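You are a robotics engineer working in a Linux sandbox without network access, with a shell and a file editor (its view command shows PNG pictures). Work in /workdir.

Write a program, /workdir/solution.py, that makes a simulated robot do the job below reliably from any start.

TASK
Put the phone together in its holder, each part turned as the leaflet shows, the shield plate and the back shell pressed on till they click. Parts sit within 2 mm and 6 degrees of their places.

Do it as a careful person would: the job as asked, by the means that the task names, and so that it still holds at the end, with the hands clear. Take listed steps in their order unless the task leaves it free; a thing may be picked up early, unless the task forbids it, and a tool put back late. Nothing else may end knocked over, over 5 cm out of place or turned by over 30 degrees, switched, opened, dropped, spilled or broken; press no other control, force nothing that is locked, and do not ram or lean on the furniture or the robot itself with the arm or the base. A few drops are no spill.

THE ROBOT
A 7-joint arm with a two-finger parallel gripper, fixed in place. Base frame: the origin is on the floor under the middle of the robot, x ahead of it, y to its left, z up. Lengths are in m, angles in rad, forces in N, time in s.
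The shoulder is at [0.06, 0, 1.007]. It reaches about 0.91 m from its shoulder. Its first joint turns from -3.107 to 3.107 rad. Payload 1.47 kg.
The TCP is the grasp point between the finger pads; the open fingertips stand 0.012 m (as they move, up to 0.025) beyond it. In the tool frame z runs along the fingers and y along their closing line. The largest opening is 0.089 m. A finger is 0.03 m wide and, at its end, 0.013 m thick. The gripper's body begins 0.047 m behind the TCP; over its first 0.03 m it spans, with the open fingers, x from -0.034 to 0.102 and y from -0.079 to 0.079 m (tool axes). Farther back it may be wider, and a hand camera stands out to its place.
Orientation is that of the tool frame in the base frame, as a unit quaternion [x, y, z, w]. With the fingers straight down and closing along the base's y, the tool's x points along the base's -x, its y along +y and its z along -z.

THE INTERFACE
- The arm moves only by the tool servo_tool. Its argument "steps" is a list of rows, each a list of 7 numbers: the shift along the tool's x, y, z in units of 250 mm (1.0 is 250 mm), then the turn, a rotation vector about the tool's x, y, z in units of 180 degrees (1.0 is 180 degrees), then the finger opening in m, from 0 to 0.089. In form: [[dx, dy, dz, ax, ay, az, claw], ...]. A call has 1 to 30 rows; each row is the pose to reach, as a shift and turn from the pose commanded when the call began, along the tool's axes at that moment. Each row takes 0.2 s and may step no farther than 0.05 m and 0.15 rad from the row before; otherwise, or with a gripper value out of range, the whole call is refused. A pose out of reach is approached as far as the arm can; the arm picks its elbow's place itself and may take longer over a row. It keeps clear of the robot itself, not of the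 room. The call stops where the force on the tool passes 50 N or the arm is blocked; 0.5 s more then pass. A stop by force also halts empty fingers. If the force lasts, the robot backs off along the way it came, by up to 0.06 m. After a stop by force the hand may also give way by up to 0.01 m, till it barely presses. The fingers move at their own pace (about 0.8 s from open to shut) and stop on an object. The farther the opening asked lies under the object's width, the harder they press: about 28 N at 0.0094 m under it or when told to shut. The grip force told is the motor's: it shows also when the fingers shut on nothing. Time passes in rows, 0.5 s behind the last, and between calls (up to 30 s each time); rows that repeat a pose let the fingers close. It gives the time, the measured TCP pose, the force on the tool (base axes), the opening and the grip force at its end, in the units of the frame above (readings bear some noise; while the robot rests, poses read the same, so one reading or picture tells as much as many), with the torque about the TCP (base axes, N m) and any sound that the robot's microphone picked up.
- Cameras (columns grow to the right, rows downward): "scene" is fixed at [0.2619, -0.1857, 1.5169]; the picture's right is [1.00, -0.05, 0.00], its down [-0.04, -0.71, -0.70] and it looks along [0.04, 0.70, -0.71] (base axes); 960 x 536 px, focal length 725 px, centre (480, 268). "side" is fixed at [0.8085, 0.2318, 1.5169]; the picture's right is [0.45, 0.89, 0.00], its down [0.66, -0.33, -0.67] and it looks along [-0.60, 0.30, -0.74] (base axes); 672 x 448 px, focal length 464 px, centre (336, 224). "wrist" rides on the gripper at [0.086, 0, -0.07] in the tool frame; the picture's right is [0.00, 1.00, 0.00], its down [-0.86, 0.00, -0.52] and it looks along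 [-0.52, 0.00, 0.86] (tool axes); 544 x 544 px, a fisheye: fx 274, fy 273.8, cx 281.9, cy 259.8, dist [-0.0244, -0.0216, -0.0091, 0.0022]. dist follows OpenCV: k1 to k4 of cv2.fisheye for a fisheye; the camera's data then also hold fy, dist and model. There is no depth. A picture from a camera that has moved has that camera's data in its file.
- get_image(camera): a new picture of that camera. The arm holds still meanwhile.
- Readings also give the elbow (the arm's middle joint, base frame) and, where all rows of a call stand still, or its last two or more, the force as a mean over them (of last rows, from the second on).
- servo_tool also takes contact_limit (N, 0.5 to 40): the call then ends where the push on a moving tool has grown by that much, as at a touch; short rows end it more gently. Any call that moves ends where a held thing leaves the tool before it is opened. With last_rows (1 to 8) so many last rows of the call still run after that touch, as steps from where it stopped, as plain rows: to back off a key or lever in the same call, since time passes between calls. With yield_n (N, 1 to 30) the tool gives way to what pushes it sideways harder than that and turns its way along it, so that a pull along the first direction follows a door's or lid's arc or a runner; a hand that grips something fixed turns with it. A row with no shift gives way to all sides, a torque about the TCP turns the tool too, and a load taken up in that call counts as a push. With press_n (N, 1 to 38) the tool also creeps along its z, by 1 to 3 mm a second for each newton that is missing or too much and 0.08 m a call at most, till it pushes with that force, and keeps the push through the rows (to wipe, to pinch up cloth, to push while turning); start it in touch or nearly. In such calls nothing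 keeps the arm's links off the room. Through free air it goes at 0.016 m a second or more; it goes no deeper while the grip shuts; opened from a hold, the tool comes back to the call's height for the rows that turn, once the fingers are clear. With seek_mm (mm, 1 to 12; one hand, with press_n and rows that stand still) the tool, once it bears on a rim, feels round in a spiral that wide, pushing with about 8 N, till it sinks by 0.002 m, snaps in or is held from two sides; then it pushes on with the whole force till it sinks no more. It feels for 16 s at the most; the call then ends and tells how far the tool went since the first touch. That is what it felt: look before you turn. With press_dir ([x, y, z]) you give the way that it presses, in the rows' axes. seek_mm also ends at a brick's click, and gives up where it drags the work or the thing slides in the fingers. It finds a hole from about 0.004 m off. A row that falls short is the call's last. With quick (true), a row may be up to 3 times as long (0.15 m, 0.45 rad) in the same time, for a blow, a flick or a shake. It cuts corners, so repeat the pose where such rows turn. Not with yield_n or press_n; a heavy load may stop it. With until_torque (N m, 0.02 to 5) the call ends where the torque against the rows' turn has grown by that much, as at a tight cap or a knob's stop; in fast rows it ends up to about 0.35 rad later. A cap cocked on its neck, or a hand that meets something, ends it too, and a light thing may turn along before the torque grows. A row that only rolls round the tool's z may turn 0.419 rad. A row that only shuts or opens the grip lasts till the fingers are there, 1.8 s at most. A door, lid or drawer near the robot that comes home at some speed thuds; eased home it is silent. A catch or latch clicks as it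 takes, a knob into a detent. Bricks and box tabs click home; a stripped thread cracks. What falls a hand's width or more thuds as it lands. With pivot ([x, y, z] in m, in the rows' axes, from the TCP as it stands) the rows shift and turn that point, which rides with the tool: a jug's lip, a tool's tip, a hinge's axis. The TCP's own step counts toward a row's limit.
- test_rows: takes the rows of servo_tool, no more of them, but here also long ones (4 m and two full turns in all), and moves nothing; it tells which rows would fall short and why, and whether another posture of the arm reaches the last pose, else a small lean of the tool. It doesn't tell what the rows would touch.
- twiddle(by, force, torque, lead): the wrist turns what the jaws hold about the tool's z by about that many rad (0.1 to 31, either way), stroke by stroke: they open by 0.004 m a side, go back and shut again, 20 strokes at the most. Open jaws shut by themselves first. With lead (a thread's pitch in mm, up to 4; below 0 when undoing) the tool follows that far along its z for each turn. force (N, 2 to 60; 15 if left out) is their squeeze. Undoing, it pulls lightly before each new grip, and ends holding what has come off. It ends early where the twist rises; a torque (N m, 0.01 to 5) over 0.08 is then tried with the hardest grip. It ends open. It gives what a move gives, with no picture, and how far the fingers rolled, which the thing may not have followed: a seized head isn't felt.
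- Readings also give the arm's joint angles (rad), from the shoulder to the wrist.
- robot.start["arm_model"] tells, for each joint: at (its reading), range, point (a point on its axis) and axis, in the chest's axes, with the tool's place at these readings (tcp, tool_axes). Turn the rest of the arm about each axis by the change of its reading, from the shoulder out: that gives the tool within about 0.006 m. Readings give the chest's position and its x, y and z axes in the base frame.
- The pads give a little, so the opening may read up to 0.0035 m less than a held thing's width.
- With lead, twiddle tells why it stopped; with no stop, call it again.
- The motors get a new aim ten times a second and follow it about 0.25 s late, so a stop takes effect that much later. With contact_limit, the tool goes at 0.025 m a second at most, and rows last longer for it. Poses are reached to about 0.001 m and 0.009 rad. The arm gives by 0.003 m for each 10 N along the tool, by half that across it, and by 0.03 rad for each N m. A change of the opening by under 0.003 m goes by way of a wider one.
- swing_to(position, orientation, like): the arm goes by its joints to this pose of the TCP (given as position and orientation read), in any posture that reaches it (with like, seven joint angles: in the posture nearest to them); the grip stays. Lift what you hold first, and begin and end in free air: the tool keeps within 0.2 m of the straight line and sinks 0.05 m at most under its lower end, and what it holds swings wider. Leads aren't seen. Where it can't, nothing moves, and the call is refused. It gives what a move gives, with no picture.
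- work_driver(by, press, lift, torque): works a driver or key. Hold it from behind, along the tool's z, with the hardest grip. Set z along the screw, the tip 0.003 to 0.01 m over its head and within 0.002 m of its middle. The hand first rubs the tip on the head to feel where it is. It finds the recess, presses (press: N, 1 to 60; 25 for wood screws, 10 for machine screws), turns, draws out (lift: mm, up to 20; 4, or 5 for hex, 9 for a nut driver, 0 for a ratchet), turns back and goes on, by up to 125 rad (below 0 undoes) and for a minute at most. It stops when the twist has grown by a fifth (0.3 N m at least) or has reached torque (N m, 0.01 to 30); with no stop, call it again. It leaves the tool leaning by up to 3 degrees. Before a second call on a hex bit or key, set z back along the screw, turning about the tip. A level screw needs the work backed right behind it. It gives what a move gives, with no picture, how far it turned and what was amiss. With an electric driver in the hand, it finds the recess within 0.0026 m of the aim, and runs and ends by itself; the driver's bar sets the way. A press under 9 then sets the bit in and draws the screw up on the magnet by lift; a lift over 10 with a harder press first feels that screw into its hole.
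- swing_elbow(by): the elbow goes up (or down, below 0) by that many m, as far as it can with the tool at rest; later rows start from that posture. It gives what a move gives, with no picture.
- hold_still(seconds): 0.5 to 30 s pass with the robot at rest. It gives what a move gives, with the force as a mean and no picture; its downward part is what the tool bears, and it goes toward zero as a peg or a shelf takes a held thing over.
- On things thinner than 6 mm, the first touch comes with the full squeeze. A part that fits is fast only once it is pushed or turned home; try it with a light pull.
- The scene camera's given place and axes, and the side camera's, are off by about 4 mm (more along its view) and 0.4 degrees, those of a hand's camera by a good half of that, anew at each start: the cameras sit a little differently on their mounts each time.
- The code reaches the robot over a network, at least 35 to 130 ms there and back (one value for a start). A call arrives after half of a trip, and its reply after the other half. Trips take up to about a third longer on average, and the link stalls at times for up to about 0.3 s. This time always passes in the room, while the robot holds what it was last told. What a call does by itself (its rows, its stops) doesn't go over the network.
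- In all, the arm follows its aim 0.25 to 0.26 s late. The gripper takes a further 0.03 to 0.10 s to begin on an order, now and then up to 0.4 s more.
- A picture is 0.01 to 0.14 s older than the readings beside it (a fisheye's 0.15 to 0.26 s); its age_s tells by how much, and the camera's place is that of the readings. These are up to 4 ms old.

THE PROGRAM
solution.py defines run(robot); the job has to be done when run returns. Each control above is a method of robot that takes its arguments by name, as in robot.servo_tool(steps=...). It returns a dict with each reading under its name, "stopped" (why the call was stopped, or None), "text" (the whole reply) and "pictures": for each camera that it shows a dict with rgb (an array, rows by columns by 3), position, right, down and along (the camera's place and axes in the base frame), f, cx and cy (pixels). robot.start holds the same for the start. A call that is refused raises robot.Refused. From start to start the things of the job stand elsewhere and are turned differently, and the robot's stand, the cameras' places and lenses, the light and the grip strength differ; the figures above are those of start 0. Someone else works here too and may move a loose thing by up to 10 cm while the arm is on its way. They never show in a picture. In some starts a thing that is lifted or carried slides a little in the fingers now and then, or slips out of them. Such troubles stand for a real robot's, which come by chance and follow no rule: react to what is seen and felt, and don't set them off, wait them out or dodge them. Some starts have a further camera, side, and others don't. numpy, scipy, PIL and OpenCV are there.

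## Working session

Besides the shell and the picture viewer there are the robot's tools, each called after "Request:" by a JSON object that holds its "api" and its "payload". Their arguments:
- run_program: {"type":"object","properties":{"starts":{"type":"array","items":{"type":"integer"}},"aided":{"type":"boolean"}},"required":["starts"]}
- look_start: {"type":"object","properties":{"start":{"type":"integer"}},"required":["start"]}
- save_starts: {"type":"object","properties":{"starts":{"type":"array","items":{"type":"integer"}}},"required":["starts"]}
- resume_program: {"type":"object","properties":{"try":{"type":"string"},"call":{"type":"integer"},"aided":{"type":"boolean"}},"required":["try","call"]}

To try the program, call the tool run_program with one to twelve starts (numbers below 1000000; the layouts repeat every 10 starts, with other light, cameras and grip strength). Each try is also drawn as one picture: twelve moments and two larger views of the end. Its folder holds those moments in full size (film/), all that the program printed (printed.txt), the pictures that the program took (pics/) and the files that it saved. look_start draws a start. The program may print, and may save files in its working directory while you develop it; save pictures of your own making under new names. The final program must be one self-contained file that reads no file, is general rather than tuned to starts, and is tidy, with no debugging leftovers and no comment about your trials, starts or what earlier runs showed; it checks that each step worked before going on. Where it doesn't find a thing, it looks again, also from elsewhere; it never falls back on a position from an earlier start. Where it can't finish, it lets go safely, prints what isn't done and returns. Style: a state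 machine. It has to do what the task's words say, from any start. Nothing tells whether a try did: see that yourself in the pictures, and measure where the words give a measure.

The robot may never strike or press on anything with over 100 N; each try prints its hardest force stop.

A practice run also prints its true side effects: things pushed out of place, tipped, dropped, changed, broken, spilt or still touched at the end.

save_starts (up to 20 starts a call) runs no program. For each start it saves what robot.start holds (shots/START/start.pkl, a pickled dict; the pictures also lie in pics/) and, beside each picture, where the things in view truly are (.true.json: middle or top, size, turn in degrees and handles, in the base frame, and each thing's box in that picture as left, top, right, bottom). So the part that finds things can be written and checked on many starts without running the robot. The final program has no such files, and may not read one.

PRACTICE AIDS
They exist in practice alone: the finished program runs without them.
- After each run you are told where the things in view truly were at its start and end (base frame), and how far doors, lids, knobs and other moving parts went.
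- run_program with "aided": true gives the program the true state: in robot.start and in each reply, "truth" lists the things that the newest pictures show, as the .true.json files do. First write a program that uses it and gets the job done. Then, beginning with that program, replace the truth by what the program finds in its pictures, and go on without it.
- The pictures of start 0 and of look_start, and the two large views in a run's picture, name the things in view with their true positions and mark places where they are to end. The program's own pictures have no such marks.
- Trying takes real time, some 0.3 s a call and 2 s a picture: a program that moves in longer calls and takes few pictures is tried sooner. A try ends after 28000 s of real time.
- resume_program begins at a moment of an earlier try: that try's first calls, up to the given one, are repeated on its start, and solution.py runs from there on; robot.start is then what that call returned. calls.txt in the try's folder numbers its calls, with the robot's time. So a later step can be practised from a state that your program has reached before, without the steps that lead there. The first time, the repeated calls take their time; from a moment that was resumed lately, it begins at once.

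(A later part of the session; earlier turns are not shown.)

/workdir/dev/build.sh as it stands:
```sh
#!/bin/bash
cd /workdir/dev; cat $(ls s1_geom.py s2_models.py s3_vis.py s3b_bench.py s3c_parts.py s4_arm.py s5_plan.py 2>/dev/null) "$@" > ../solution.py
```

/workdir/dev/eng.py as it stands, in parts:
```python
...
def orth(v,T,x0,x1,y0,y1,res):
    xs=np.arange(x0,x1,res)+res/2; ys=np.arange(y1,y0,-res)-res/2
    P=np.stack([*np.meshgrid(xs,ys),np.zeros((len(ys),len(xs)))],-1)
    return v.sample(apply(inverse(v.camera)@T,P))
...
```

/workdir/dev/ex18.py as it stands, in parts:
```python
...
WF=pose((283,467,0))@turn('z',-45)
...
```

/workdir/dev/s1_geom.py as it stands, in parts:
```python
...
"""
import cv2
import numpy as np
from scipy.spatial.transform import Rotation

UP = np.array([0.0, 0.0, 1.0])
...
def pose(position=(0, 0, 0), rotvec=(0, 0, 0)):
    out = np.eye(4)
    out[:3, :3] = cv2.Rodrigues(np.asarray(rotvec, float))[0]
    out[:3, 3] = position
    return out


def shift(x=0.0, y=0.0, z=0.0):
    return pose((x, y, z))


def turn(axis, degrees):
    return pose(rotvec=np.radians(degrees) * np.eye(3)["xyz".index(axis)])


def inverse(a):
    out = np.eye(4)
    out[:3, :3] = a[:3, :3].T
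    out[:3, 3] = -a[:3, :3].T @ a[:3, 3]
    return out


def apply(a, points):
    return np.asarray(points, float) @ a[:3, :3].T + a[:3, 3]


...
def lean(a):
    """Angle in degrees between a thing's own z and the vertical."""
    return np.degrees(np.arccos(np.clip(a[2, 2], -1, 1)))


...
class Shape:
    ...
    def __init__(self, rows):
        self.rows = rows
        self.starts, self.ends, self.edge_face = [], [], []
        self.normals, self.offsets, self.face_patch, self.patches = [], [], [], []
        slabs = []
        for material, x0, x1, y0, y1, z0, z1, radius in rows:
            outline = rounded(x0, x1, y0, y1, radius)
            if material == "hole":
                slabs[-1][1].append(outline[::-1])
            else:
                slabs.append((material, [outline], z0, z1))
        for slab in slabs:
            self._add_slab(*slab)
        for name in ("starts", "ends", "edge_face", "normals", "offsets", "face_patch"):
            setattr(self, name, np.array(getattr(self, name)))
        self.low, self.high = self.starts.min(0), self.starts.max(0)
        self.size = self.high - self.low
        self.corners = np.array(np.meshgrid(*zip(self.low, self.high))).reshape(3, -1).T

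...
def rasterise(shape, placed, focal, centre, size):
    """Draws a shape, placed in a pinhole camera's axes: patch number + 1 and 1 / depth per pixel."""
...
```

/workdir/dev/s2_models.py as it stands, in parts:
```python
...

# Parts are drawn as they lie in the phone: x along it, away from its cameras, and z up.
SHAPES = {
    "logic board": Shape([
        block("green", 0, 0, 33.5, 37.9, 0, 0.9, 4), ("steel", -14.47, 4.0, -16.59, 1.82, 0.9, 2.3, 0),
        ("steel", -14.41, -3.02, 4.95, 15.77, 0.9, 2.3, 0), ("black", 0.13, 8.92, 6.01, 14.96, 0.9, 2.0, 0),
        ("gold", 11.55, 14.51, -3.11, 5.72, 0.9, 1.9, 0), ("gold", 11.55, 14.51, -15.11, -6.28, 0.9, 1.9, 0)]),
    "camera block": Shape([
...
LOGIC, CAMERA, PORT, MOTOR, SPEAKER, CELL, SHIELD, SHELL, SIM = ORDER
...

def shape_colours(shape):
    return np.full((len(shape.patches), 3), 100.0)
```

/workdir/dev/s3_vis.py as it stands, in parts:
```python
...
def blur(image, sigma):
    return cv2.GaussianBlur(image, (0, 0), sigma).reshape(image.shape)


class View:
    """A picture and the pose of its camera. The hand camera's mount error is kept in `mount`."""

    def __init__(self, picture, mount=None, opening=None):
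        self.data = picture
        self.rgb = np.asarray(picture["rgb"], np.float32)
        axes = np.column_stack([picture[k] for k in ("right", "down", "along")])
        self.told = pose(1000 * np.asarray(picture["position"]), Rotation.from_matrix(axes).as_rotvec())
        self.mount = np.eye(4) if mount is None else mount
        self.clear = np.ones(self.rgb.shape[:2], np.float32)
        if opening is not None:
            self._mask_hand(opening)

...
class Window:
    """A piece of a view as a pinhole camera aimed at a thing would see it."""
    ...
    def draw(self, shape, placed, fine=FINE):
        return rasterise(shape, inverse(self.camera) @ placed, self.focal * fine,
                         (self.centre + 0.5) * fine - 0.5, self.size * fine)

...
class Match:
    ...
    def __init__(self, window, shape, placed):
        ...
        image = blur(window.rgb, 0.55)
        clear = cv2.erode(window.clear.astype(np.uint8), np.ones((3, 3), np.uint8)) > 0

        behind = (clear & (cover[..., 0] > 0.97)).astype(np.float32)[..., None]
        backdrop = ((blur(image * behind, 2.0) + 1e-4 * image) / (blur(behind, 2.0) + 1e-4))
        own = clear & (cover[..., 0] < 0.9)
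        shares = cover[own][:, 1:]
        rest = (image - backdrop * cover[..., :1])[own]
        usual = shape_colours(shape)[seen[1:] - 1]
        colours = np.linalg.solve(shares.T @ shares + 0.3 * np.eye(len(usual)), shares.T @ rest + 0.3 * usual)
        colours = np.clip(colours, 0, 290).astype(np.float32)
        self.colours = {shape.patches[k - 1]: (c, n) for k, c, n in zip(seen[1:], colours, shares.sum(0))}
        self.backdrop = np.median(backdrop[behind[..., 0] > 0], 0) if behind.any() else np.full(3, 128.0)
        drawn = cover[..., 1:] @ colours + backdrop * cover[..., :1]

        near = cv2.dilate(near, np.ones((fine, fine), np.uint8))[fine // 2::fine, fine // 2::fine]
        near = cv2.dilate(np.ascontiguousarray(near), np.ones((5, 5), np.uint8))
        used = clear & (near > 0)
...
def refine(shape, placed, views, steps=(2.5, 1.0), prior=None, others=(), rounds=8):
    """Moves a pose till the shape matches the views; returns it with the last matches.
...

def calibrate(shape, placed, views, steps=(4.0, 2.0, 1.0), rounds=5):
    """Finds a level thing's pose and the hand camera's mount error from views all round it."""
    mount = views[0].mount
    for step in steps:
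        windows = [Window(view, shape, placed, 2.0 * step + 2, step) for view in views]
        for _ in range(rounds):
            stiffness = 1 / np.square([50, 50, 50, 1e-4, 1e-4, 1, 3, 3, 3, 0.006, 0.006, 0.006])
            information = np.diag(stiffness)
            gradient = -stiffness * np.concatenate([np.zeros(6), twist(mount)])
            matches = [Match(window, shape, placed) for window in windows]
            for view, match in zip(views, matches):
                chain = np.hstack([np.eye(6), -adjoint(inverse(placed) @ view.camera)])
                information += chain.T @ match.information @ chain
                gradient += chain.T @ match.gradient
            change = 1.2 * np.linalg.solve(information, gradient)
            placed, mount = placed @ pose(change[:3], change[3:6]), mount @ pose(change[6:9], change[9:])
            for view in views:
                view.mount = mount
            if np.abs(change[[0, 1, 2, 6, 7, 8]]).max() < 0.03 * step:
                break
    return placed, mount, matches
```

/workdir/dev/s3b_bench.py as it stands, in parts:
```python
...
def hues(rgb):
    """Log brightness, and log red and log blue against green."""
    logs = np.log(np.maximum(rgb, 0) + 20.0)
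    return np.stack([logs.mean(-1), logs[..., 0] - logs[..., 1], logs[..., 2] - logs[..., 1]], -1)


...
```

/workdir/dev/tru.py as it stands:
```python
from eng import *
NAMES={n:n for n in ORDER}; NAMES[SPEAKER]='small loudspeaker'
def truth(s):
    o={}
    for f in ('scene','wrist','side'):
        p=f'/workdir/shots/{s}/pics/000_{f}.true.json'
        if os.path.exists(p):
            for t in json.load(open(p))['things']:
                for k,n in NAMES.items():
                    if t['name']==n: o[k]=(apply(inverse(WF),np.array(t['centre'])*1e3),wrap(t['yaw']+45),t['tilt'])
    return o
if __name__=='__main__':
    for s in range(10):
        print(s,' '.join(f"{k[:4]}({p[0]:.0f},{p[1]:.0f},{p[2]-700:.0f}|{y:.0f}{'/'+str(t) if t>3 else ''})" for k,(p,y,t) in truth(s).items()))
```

```bash
cd /workdir/dev
cat > ds.py <<'E'
from tru import *
STARTS=[100,101,103,104,105,106,107,108,109]
def load(s):
    D=pickle.load(open(f'/workdir/runs/026_start{s}/D.pkl','rb'))
    for k in ('over','cal','small','big'): D[k]=[View(p,D['mount'],89) for p in D[k]]
    return D
def misfit(ms): return sum(m.unexplained for m in ms)/max(sum(m.detail for m in ms),1e-6)
E
export OMP_NUM_THREADS=1 OPENBLAS_NUM_THREADS=1; cat > t11.py <<'E'
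from ds import *
col={}
for s in STARTS:
    D=load(s); T=truth(s%10)
    ims=[orth(v,WF@shift(z=745),-275,-135,-120,70,2) for v in D['small']]; white=np.median(np.vstack([im[ok] for im,ok in ims]),0); print(s,white,end=' ')
    for n,(p,y,t) in T.items():
        if t>3: continue
        sh=SHAPES[n]; V=D['big' if n in (CELL,SHIELD,SHELL) else 'small']
        P=WF@shift(p[0],p[1],744.6 if p[2]<750 else 753.6)@turn('z',y)
        P,ms=refine(sh,P,V,(3,1.5) if n in (CELL,SHIELD,SHELL) else (2,1)); print(f'{n[:4]} {P[2,3]-700:.1f}/{lean(P):.0f}/{misfit(ms):.2f}',end=' ')
        for v in V:
            w=Window(v,sh,P,2); pa=w.draw(sh,P)[0]
            for k,(m,f) in enumerate(sh.patches):
                c=cv2.resize((pa==k+1).astype(np.float32),tuple(w.size),interpolation=cv2.INTER_AREA)
                px=w.rgb[(c>.9)&w.clear]
                if len(px): col.setdefault((m,n[:4],f=='top'),[]).append(hues(px*140/white)[::max(1,len(px)//40)])
    print()
for k in sorted(col):
    x=np.vstack(col[k])
    if len(x)>60: q=np.percentile(x,[10,50,90],0); print(k,len(x),q[1],(q[2]-q[0])/2.56,'I',q[:,0], np.round(np.exp(q[1][0]-q[1][1:].sum()/3+np.array([q[1][1],0,q[1][2]]))-20))
E
python t11.py
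```

```text
100 [123.14 129.42 132.28] port 54.2/0/0.46 coin 44.8/8/0.38 pouc 54.0/0/0.46 sim  44.7/1/0.26 shie 53.7/1/0.38 back 53.2/2/0.62 
101 [129.6  131.16 124.74] logi 53.7/0/0.21 came 44.3/2/0.21 port 53.8/0/0.39 coin 44.5/14/0.36 loud 53.5/1/0.14 pouc 53.5/0/0.44 shie 53.5/1/0.32 back 53.2/1/0.62 
103 [130.78 134.9  125.44] came 44.5/4/0.18 port 53.5/0/0.39 coin 44.6/6/0.32 pouc 53.3/0/0.38 sim  52.8/1/0.21 shie 53.6/1/0.31 back 52.7/3/0.69 
104 [138.51 133.15 129.19] logi 53.8/0/0.18 came 44.5/1/0.16 port 53.9/1/0.37 pouc 53.0/0/0.39 sim  44.2/1/0.23 shie 53.3/0/0.28 back 52.8/2/0.67 
105 [131.64 131.1  118.56] came 44.4/2/0.21 port 54.0/0/0.42 pouc 53.8/0/0.45 sim  53.0/1/0.20 shie 53.7/1/0.38 back 53.1/2/0.66 
106 [151.86 153.3  149.62] logi 53.7/1/0.19 came 44.1/1/0.21 port 53.8/0/0.38 coin 54.2/9/0.25 pouc 53.5/0/0.44 sim  44.2/2/0.21 shie 53.5/1/0.35 back 52.4/2/0.61 
107 [144.1  136.13 126.13] logi 53.9/1/0.19 came 44.7/2/0.18 port 54.1/1/0.39 coin 45.1/7/0.45 loud 53.9/0/0.13 pouc 53.6/0/0.42 sim  44.6/2/0.19 shie 53.6/1/0.32 back 52.5/2/0.67 
108 [127.06 134.71 138.15] logi 53.6/0/0.26 came 44.4/5/0.22 port 53.9/0/0.40 loud 53.8/1/0.19 pouc 53.5/0/0.45 sim  44.6/1/0.26 shie 53.6/0/0.36 back 53.3/1/0.57 
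109 [164.04 159.3  144.  ] came 45.1/4/0.30 port 54.5/1/0.44 coin 45.0/11/0.39 loud 54.1/1/0.18 pouc 54.1/0/0.46 sim  44.8/1/0.18 shie 54.0/0/0.32 back 53.5/1/0.63 
('black', 'back', True) 1128 [4.08 0.03 0.09] [0.21 0.07 0.17] I [3.8  4.08 4.34] [38. 37. 42.]
('black', 'came', True) 1602 [4.48 0.01 0.01] [0.3  0.02 0.02] I [4.12 4.48 4.9 ] [68. 68. 69.]
('black', 'coin', True) 1248 [ 4.26  0.03 -0.06] [0.1  0.02 0.06] I [4.16 4.26 4.41] [53. 51. 47.]
('black', 'logi', True) 942 [ 4.15 -0.   -0.02] [0.15 0.08 0.05] I [3.95 4.15 4.33] [44. 44. 43.]
('black', 'loud', False) 451 [ 3.97  0.   -0.02] [0.2  0.02 0.03] I [3.73 3.97 4.24] [33. 33. 32.]
('black', 'loud', True) 657 [4.57 0.01 0.01] [0.16 0.01 0.02] I [4.41 4.57 4.83] [77. 76. 77.]
('black', 'pouc', False) 1664 [ 4.11 -0.    0.  ] [0.26 0.05 0.1 ] I [3.82 4.11 4.49] [41. 41. 41.]
('black', 'pouc', True) 1106 [4.51 0.   0.03] [0.18 0.01 0.02] I [4.33 4.51 4.79] [70. 70. 73.]
('black', 'shie', True) 1106 [ 4.7  -0.01  0.04] [0.12 0.01 0.01] I [4.55 4.7  4.85] [88. 89. 94.]
('blue', 'port', True) 1476 [ 4.59 -0.36  0.45] [0.11 0.11 0.08] I [4.47 4.59 4.75] [ 47.  76. 130.]
('brass', 'coin', False) 360 [ 4.67  0.05 -0.19] [0.28 0.01 0.03] I [4.31 4.67 5.03] [97. 92. 73.]
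('brass', 'coin', True) 994 [ 4.87  0.05 -0.16] [0.28 0.02 0.03] I [4.56 4.87 5.29] [122. 115.  95.]
('glass', 'came', True) 1642 [ 4.05 -0.    0.09] [0.32 0.03 0.05] I [3.87 4.05 4.68] [36. 36. 41.]
('gold', 'logi', True) 972 [ 4.79  0.13 -0.59] [0.27 0.05 0.08] I [4.54 4.79 5.22] [140. 120.  57.]
('gold', 'loud', True) 865 [ 5.21  0.12 -0.39] [0.09 0.03 0.09] I [5.08 5.21 5.3 ] [206. 180. 115.]
('gold', 'port', True) 1994 [ 4.77  0.15 -0.44] [0.09 0.04 0.21] I [4.68 4.77 4.91] [130. 110.  64.]
('gold', 'sim ', True) 1589 [ 5.05  0.16 -0.53] [0.1  0.02 0.12] I [4.93 5.05 5.19] [187. 156.  84.]
('green', 'logi', True) 824 [ 4.44 -0.37 -0.21] [0.17 0.15 0.06] I [4.23 4.44 4.68] [51. 83. 63.]
('mesh', 'loud', True) 681 [ 5.01  0.   -0.03] [0.08 0.01 0.01] I [4.93 5.01 5.13] [132. 131. 127.]
('mesh', 'pouc', True) 1198 [5.31 0.01 0.01] [0.18 0.01 0.01] I [5.04 5.31 5.5 ] [184. 181. 182.]
('navy', 'back', False) 811 [ 4.58 -0.03  0.2 ] [0.15 0.02 0.08] I [4.38 4.58 4.76] [69. 72. 92.]
('navy', 'back', True) 1106 [ 4.78 -0.13  0.59] [0.23 0.07 0.15] I [4.65 4.78 5.23] [ 70.  83. 164.]
('red', 'sim ', False) 110 [ 4.58  0.56 -0.03] [0.24 0.13 0.03] I [4.15 4.58 4.77] [123.  62.  59.]
('red', 'sim ', True) 1337 [ 4.86  0.73 -0.04] [0.1  0.12 0.02] I [4.74 4.86 4.99] [192.  82.  78.]
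('silver', 'loud', True) 742 [ 5.24  0.   -0.01] [0.06 0.01 0.01] I [5.15 5.24 5.31] [171. 170. 167.]
('slate', 'shie', True) 1107 [ 4.64 -0.19  0.37] [0.1  0.05 0.06] I [4.5  4.64 4.75] [ 61.  77. 121.]
('steel', 'came', False) 1517 [ 4.59 -0.01 -0.  ] [0.24 0.01 0.02] I [4.32 4.59 4.92] [79. 79. 79.]
('steel', 'came', True) 1385 [5.24 0.01 0.01] [0.24 0.01 0.02] I [4.94 5.24 5.56] [169. 168. 170.]
('steel', 'logi', False) 300 [ 4.56 -0.13 -0.12] [0.24 0.06 0.04] I [4.25 4.56 4.86] [71. 84. 72.]
('steel', 'logi', True) 823 [ 5.07 -0.   -0.05] [0.26 0.02 0.03] I [4.78 5.07 5.44] [141. 142. 134.]
('steel', 'port', True) 1563 [ 4.97  0.   -0.02] [0.26 0.02 0.05] I [4.81 4.97 5.47] [126. 126. 122.]
('steel', 'shie', True) 1106 [ 5.28 -0.03  0.02] [0.22 0.01 0.01] I [4.97 5.28 5.54] [171. 177. 180.]
('violet', 'back', True) 1222 [ 4.62 -0.05  0.42] [0.1  0.03 0.07] I [4.52 4.62 4.77] [ 65.  70. 117.]
('violet', 'shie', True) 1192 [ 4.53 -0.07  0.53] [0.17 0.03 0.1 ] I [4.37 4.53 4.79] [ 55.  60. 116.]
('white', 'back', True) 425 [ 5.53  0.01 -0.05] [0.08 0.02 0.08] I [5.42 5.53 5.62] [238. 236. 222.]
('white', 'pouc', True) 1192 [5.51 0.01 0.03] [0.13 0.02 0.03] I [5.34 5.51 5.67] [226. 225. 232.]
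('white', 'sim ', True) 1659 [ 5.38  0.13 -0.08] [0.09 0.06 0.05] I [5.25 5.38 5.49] [224. 193. 177.]
('yellow', 'pouc', True) 1134 [ 4.97  0.27 -0.98] [0.07 0.03 0.21] I [4.88 4.97 5.07] [218. 162.  49.]
```

```bash
cd /workdir/dev && python - <<'E'
s=open('s2_models.py').read()
s=s.replace('''def shape_colours(shape):
    return np.full((len(shape.patches), 3), 100.0)


''','')
s=s.replace('''# Parts are drawn as they lie''','''# Usual colour of each material where the trays read 140, and the spread of its log brightness.
TRAY_GREY = 140.0
COLOURS = {
    "black": ((58, 58, 58), 0.33), "glass": ((38, 38, 44), 0.35), "blue": ((47, 76, 130), 0.2),
    "brass": ((115, 108, 84), 0.35), "gold": ((165, 138, 72), 0.3), "green": ((51, 83, 63), 0.25),
    "mesh": ((145, 145, 143), 0.25), "navy": ((66, 78, 145), 0.3), "red": ((180, 78, 74), 0.22),
    "silver": ((171, 170, 167), 0.18), "slate": ((61, 77, 121), 0.2), "steel": ((140, 140, 138), 0.42),
    "violet": ((60, 65, 116), 0.22), "white": ((228, 218, 210), 0.2), "yellow": ((218, 162, 49), 0.2)}

# Parts are drawn as they lie''')
open('s2_models.py','w').write(s)
s=open('s3_vis.py').read()
s=s.replace('''        usual = shape_colours(shape)[seen[1:] - 1]
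''','''        usual = np.array([COLOURS.get(shape.patches[k - 1][0], COLOURS["black"])[0] for k in seen[1:]], float)
        usual = usual.reshape(-1, 3)
''')
s=s.replace('''    def __init__(self, picture, mount=None, opening=None):
        self.data = picture
        self.rgb = np.asarray(picture["rgb"], np.float32)
''','''    def __init__(self, picture, mount=None, opening=None, gain=1.0):
        self.data = picture
        self.rgb = np.asarray(picture["rgb"], np.float32) * np.float32(gain)
        self.evidence = {}
''')
s=s.replace('''def calibrate(''','''def misfit(matches):
    """The share of the picture's detail that the drawn shape leaves unexplained."""
    return (sum(m.unexplained for m in matches) + 1) / (sum(m.detail for m in matches) + 1e-3)


def calibrate(''')
open('s3_vis.py','w').write(s)
s=open('s1_geom.py').read()
s=s.replace("import numpy as np\n","import numpy as np\nfrom scipy import ndimage\n")
s=s.rstrip()+'''


def draw_flat(shape, placed, half, pitch):
    """Patch number + 1 and z of a shape seen from far above, on a grid of rows along y about the origin."""
    far, count = 6000.0, int(half / pitch)
    seen = np.diag([1.0, 1.0, -1.0, 1.0]) @ shift(z=-far) @ placed
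    patch, near = rasterise(shape, seen, far / pitch, (count, count), (2 * count + 1,) * 2)
    return patch, far - 1 / np.maximum(near, 0.5 / far)


'''
open('s1_geom.py','w').write(s)
E
cat > s3c_parts.py <<'E'
# ---------------------------------------------------------------------------- finding parts

def evidence(view, material):
    """For each pixel, the log odds that it shows the material rather than anything in the picture."""
    if not view.evidence:
        colours = hues(view.rgb)
        width, count = np.array([0.1, 0.03, 0.03]), np.array([32, 100, 100])
        bins = np.clip((colours - [2.9, -1.7, -1.5]) / width, 0, count - 1).astype(int)
        bins = np.ravel_multi_index(np.moveaxis(bins, -1, 0), count)
        density = np.bincount(bins[view.clear > 0], minlength=count.prod()) / (view.clear.sum() * width.prod())
        view.evidence["all"] = colours, ndimage.gaussian_filter(density.reshape(count), 1.0).ravel()[bins] + 0.05
    if material not in view.evidence:
        colours, usual = view.evidence["all"]
        middle = hues(np.array(COLOURS[material][0], float))
        spread = np.array([COLOURS[material][1], *[0.035 + 0.17 * np.hypot(*middle[1:])] * 2])
        density = np.exp(-0.5 * (((colours - middle) / spread) ** 2).sum(-1)) / (15.75 * spread.prod())
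        view.evidence[material] = (np.log(0.3 + 0.7 * density / usual) * view.clear).astype(np.float32)
    return view.evidence[material]


@functools.cache
def skin(shape):
    """Points spread over a shape's outside, about its middle: place, normal and material; and their area."""
    pitch = np.sqrt(shape.size[0] * shape.size[1]) / 13
    points, normals, materials = [], [], []
    for side in [turn("x", a) for a in (0, 90, 180, 270)] + [turn("y", a) for a in (90, 270)]:
        patch, height = draw_flat(shape, side @ pose(-shape.middle), shape.size.max() / 2 + pitch, pitch)
        row, column = np.nonzero(patch)
        flat = (np.column_stack([column, row]) - len(patch) // 2) * pitch
        points.extend(apply(inverse(side), np.column_stack([flat, height[row, column]])))
        normals.extend([side[2, :3]] * len(row))
        materials.extend(shape.patches[k - 1][0] for k in patch[row, column])
    return np.array(points, np.float32), np.array(normals, np.float32), np.array(materials), pitch ** 2


class Search:
    """Looks for one part by its colours, leaving out what known things account for."""

    ATTITUDES = [np.eye(4), turn("x", 180), *[turn(axis, a) for axis in "xy" for a in (-80, -30, 30, 80)]]

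    def __init__(self, shape, views, known):
        self.shape, self.views = shape, views
        self.points, self.normals, materials, self.area = skin(shape)
        names, self.material = np.unique(materials, return_inverse=True)
        self.maps = []
        for view in views:
            taken = np.zeros(view.clear.shape, np.uint8)
            for other, where in known:
                outline = view.pixels(apply(inverse(view.camera) @ where, other.starts))
                cv2.fillConvexPoly(taken, np.round(cv2.convexHull(outline)).astype(np.int32), 1)
            maps = np.array([np.where(taken, 0, evidence(view, name)) for name in names], np.float32)
            maps[:, [0, -1]] = maps[:, :, [0, -1]] = 0
            self.maps.append(maps)

    @staticmethod
    def _cells(view, points):
        pixels = np.round(view.pixels(points)).astype(int)
        return np.clip(pixels[..., 1], 0, view.clear.shape[0] - 1), np.clip(pixels[..., 0], 0, view.clear.shape[1] - 1)

    def score(self, turns, middles):
        """Evidence, times mm2, for the part in each of these attitudes and places."""
        total = np.zeros(len(turns))
        for view, maps in zip(self.views, self.maps):
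            camera = view.camera
            seen = (camera[:3, :3].T @ turns).astype(np.float32)
            offset = ((middles - camera[:3, 3]) @ camera[:3, :3]).astype(np.float32)
            toward = -np.einsum("nij,ni->nj", seen, offset) / np.linalg.norm(offset, axis=1, keepdims=True)
            facing = toward @ self.normals.T
            which, point = np.nonzero(facing > 0.05)
            places = (self.points @ seen.transpose(0, 2, 1) + offset[:, None])[which, point]
            values = maps[(self.material[point], *self._cells(view, places))] * facing[which, point]
            total += np.bincount(which, values, len(turns))
        return total * self.area

    def seeds(self, places, count=4):
        """Those of the places, apart from each other, that have the most of the part's colours round them."""
        shares = np.bincount(self.material, self.normals[:, 2] + 1.2)
        votes = 0
        for view, maps in zip(self.views, self.maps):
            distance = np.linalg.norm(places.mean(0) - view.camera[:3, 3])
            spread = 0.25 * np.sqrt(self.shape.size[0] * self.shape.size[1]) * view.data["f"] / distance
            colours = blur(np.tensordot(np.sqrt(shares), np.maximum(maps, 0) ** 2, 1).astype(np.float32), spread)
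            votes = votes + np.sqrt(colours[self._cells(view, apply(inverse(view.camera), places))])
        chosen = []
        for _ in range(count):
            chosen.append(places[np.argmax(votes)])
            votes[np.linalg.norm(places[:, :2] - chosen[-1][:2], axis=1) < 0.5 * self.shape.size.max() + 6] = -1
        return chosen

    def guesses(self, seeds, lowest):
        """Lets many guesses wander uphill, dropping the worse ones; returns the best poses first."""
        dice = np.random.default_rng(0)
        starts = [(turn("z", yaw) @ attitude)[:3, :3] for attitude in self.ATTITUDES for yaw in range(0, 360, 24)]
        turns, middles = np.tile(starts, (len(seeds), 1, 1)), np.repeat(seeds, len(starts), 0)
        scores = np.full(len(turns), -np.inf)
        size = 1 + self.shape.size.max() / 12
        for keep, tries, stride in ((200, 4, 1), (70, 8, 0.8), (30, 16, 0.55), (16, 24, 0.4), (10, 30, 0.25),
                                    (8, 30, 0.15)):
            count = len(turns) * tries
            wobble = Rotation.from_rotvec(dice.normal(0, 0.22 * stride, (count, 3))).as_matrix()
            new_turns = wobble @ np.repeat(turns, tries, 0)
            new_middles = np.repeat(middles, tries, 0) + dice.normal(0, size * stride, (count, 3))
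            new_middles[:, 2] = np.maximum(new_middles[:, 2], lowest + np.abs(new_turns[:, 2]) @ self.shape.size * 0.4)
            new_scores = self.score(new_turns, new_middles)
            best = new_scores.reshape(-1, tries).argmax(1) + tries * np.arange(len(turns))
            better = new_scores[best] > scores
            for old, new in ((turns, new_turns), (middles, new_middles), (scores, new_scores)):
                old[better] = new[best[better]]
            order = np.argsort(-scores)[:keep]
            turns, middles, scores = turns[order], middles[order], scores[order]
        return [pose(middle, Rotation.from_matrix(attitude).as_rotvec()) @ pose(-self.shape.middle)
                for attitude, middle in zip(turns, middles)]

    def support(self, placed):
        """Evidence for a pose, per mm2 of the part's face and per view."""
        score = self.score(placed[None, :3, :3], apply(placed, self.shape.middle)[None])[0]
        return score / (self.shape.size[0] * self.shape.size[1] * len(self.views))


E
sed -i 's/^import cv2$/import functools\n\nimport cv2/; s/        self.size = self.high - self.low/        self.size, self.middle = self.high - self.low, (self.high + self.low) \/ 2/' s1_geom.py
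python - <<'E'
s=open('/workdir/dev/ds.py').read()
s=s.replace("    return D","""    ims=[orth(v,WF@shift(z=745),-275,-135,-120,70,2) for v in D['over']]; white=np.median(np.vstack([im[ok] for im,ok in ims]),0)
    for k in ('cal','small','big'): D[k]=[View(v.data,D['mount'],89,140/white) for v in D[k]]
    return D""")
s=s[:s.index('def misfit')]+'''def places(u0,u1,v0,v1,zs=(747,755)):
    return apply(WF,np.array(np.meshgrid(np.arange(u0,u1,3.),np.arange(v0,v1,3.),zs)).reshape(3,-1).T)
def mid(n,T): return T@pose(SHAPES[n].middle)
'''
open('/workdir/dev/ds.py','w').write(s)
E
export OMP_NUM_THREADS=1 OPENBLAS_NUM_THREADS=1; cat > t11.py <<'E'
from ds import *
for s in STARTS[:4]:
    D=load(s); T=truth(s%10); known=[]; print(s)
    for n in (LOGIC,PORT,SIM,SPEAKER,MOTOR,CAMERA,SHELL,SHIELD,CELL):
        big=n in (CELL,SHIELD,SHELL); V=D['big' if big else 'small']; sh=SHAPES[n]; t=time.time()
        S=Search(sh,V,known); sd=S.seeds(places(110,300,-170,110) if big else places(-300,-110,-140,90)); t1=time.time()
        G=S.guesses(sd,742); t2=time.time()
        P,ms=refine(sh,G[0],V,(3,1.5) if big else (2,1)); known.append((sh,P))
        p,y,tl=T.get(n,(np.zeros(3),0,0))
        print(f' {n[:4]} true({p[0]:.0f},{p[1]:.0f},{p[2]-700:.0f}|{y:.0f}/{tl})',wp(mid(n,G[0])),f'{S.support(G[0]):.2f} ->',wp(mid(n,P)),f'{S.support(P):.2f} q {misfit(ms):.2f} t {t1-t:.1f} {t2-t1:.1f} {time.time()-t2:.1f}')
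E
python t11.py
```

```text
100
 logi true(-234,36,53|-4/25) (-235.4,38.7,49.7|-11/15) 0.81 -> (-234.3,36.3,53.4|-4/25) 0.93 q 0.26 t 1.1 1.6 0.5
 port true(-245,-34,55|11/0) (-245.6,-34.4,53.0|11/15) 1.64 -> (-244.8,-33.6,55.1|11/0) 1.56 q 0.46 t 0.3 1.2 0.4
 sim  true(-183,-111,46|2/2) (-183.0,-111.0,46.0|-1/9) 1.99 -> (-182.7,-110.6,46.1|2/1) 2.13 q 0.27 t 0.3 1.1 0.2
 loud true(-177,-20,52|-21/36) (-176.5,-21.5,49.0|160/167) 1.74 -> (-177.0,-19.0,51.5|159/143) 1.60 q 0.56 t 0.4 1.3 0.7
 coin true(-197,-70,47|24/0) (-197.9,-69.9,46.7|-109/22) 3.18 -> (-197.6,-70.3,46.5|-114/8) 2.73 q 0.38 t 0.2 2.0 0.3
 came true(-163,27,51|-1/90) (-163.9,27.3,48.4|-179/58) 0.95 -> (-162.8,26.6,51.0|-180/71) 1.00 q 0.69 t 0.2 2.0 0.4
 back true(204,62,56|0/0) (204.3,60.9,69.4|-175/106) 0.07 -> (204.8,60.6,64.8|-172/104) 0.03 q 0.98 t 0.7 1.3 0.6
 shie true(206,-26,55|1/0) (185.4,-72.6,50.1|-58/9) 0.61 -> (186.4,-71.7,53.5|-59/21) 0.57 q 1.12 t 0.4 1.3 1.0
 pouc true(204,-122,56|0/0) (155.6,-188.4,93.1|-54/81) 0.44 -> (159.8,-189.7,100.7|-42/62) 0.42 q 1.45 t 0.4 1.1 0.3
101
 logi true(-247,34,55|2/0) (-248.0,35.0,53.9|-2/11) 1.05 -> (-247.6,34.4,54.8|2/0) 0.99 q 0.22 t 1.0 1.6 0.5
 port true(-250,-34,55|0/0) (-250.1,-34.1,54.7|2/3) 1.55 -> (-249.9,-33.4,54.7|0/0) 1.47 q 0.40 t 0.2 1.3 0.5
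 sim  true(-155,-95,51|8/39) (-154.1,-95.6,50.9|6/37) 1.26 -> (-154.3,-95.4,50.0|7/38) 1.31 q 0.22 t 0.3 1.5 0.3
 loud true(-165,-33,55|0/0) (-173.8,-31.4,44.4|-17/175) 1.35 -> (-174.0,-32.3,40.7|-17/158) 1.28 q 1.06 t 0.4 1.6 0.7
 coin true(-209,-74,47|-24/0) (-208.1,-74.2,45.8|123/24) 2.95 -> (-208.2,-74.7,46.2|86/14) 2.42 q 0.36 t 0.2 2.0 0.3
 came true(-205,-21,48|2/0) (-169.2,-94.0,46.0|65/11) 1.00 -> (-168.9,-92.6,47.4|72/31) 0.76 q 0.90 t 0.2 1.9 0.5
 back true(204,62,56|0/0) (202.2,74.9,73.5|175/52) 0.02 -> (203.1,80.5,62.9|176/55) -0.00 q 1.02 t 0.7 1.1 0.5
 shie true(210,-29,55|-11/0) (189.5,-67.2,51.9|-67/14) 0.53 -> (189.1,-65.8,53.9|-64/28) 0.52 q 1.14 t 0.3 1.2 1.1
 pouc true(202,-126,56|1/0) (160.9,-192.1,94.0|-38/70) 0.61 -> (154.8,-205.6,85.9|-94/74) 0.79 q 0.51 t 0.4 1.1 0.4
103
 logi true(-228,29,52|-19/21) (-228.4,30.0,50.2|-18/26) 0.53 -> (-228.6,28.9,51.4|-18/20) 0.45 q 0.23 t 0.9 1.5 0.5
 port true(-250,-34,55|0/0) (-251.1,-34.6,52.3|3/19) 1.58 -> (-250.3,-33.6,54.4|-0/0) 1.55 q 0.41 t 0.2 1.2 0.3
 sim  true(-165,-101,55|0/0) (-164.9,-101.8,52.9|2/13) 1.75 -> (-165.0,-101.0,54.1|0/1) 1.83 q 0.22 t 0.3 1.1 0.2
 loud true(-177,-49,51|38/34) (-175.9,-49.7,48.0|37/12) 1.72 -> (-177.0,-49.1,50.8|38/35) 1.66 q 0.17 t 0.4 1.3 0.3
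 coin true(-237,-83,47|-1/0) (-236.9,-82.4,45.7|13/21) 2.95 -> (-237.0,-82.7,46.3|14/5) 2.46 q 0.33 t 0.2 1.8 0.3
 came true(-164,25,48|-4/0) (-178.1,-97.6,46.2|76/169) 1.13 -> (-172.2,-100.2,47.6|92/111) 0.58 q 0.63 t 0.2 1.9 0.4
 back true(204,62,56|0/0) (204.2,70.8,67.5|-1/111) 0.06 -> (204.6,69.2,63.3|-1/101) 0.02 q 0.90 t 0.8 1.2 0.6
 shie true(205,-33,55|0/0) (191.5,-75.6,54.2|-61/14) 0.65 -> (190.8,-73.5,54.9|-57/22) 0.67 q 1.14 t 0.4 1.4 1.0
 pouc true(210,-125,56|-5/0) (209.6,-128.4,54.8|-3/6) 0.38 -> (209.4,-125.4,55.3|-5/1) 0.42 q 0.40 t 0.5 1.2 0.5
104
 logi true(-250,40,55|0/0) (-250.7,41.3,53.8|1/2) 1.06 -> (-249.9,40.2,55.0|0/0) 0.83 q 0.18 t 0.9 1.5 0.4
 port true(-250,-34,55|0/0) (-251.0,-32.7,52.5|3/14) 1.59 -> (-249.8,-32.8,54.8|-0/1) 1.51 q 0.38 t 0.3 1.4 0.4
 sim  true(-213,-73,46|-4/2) (-212.5,-72.9,44.8|-3/4) 2.06 -> (-212.5,-72.4,45.5|-4/1) 2.11 q 0.23 t 0.4 1.7 0.4
 loud true(-180,-20,51|-2/30) (-179.5,-20.0,48.3|-3/16) 1.87 -> (-179.5,-19.8,50.2|-2/30) 1.79 q 0.17 t 0.4 1.5 0.4
 coin true(-166,32,50|4/69) (-166.0,33.1,49.5|-179/86) 2.78 -> (-166.2,32.5,49.5|163/67) 2.53 q 0.34 t 0.2 2.1 0.3
 came true(-202,37,48|-11/0) (-202.4,37.2,46.6|169/5) 1.23 -> (-202.4,37.4,47.2|169/2) 1.23 q 0.16 t 0.3 2.1 0.2
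 back true(204,62,56|0/0) (227.3,77.6,65.7|176/121) 0.05 -> (229.2,82.6,64.2|-178/121) -0.02 q 1.05 t 0.8 1.1 0.4
 shie true(195,-23,55|-2/0) (178.7,-69.5,51.9|-54/8) 0.56 -> (177.6,-72.3,46.9|-53/18) 0.49 q 1.25 t 0.3 1.2 0.9
 pouc true(210,-127,56|-6/0) (210.8,-124.5,54.5|-5/6) 0.61 -> (210.2,-126.3,55.0|-6/0) 0.66 q 0.40 t 0.4 1.0 0.4
```

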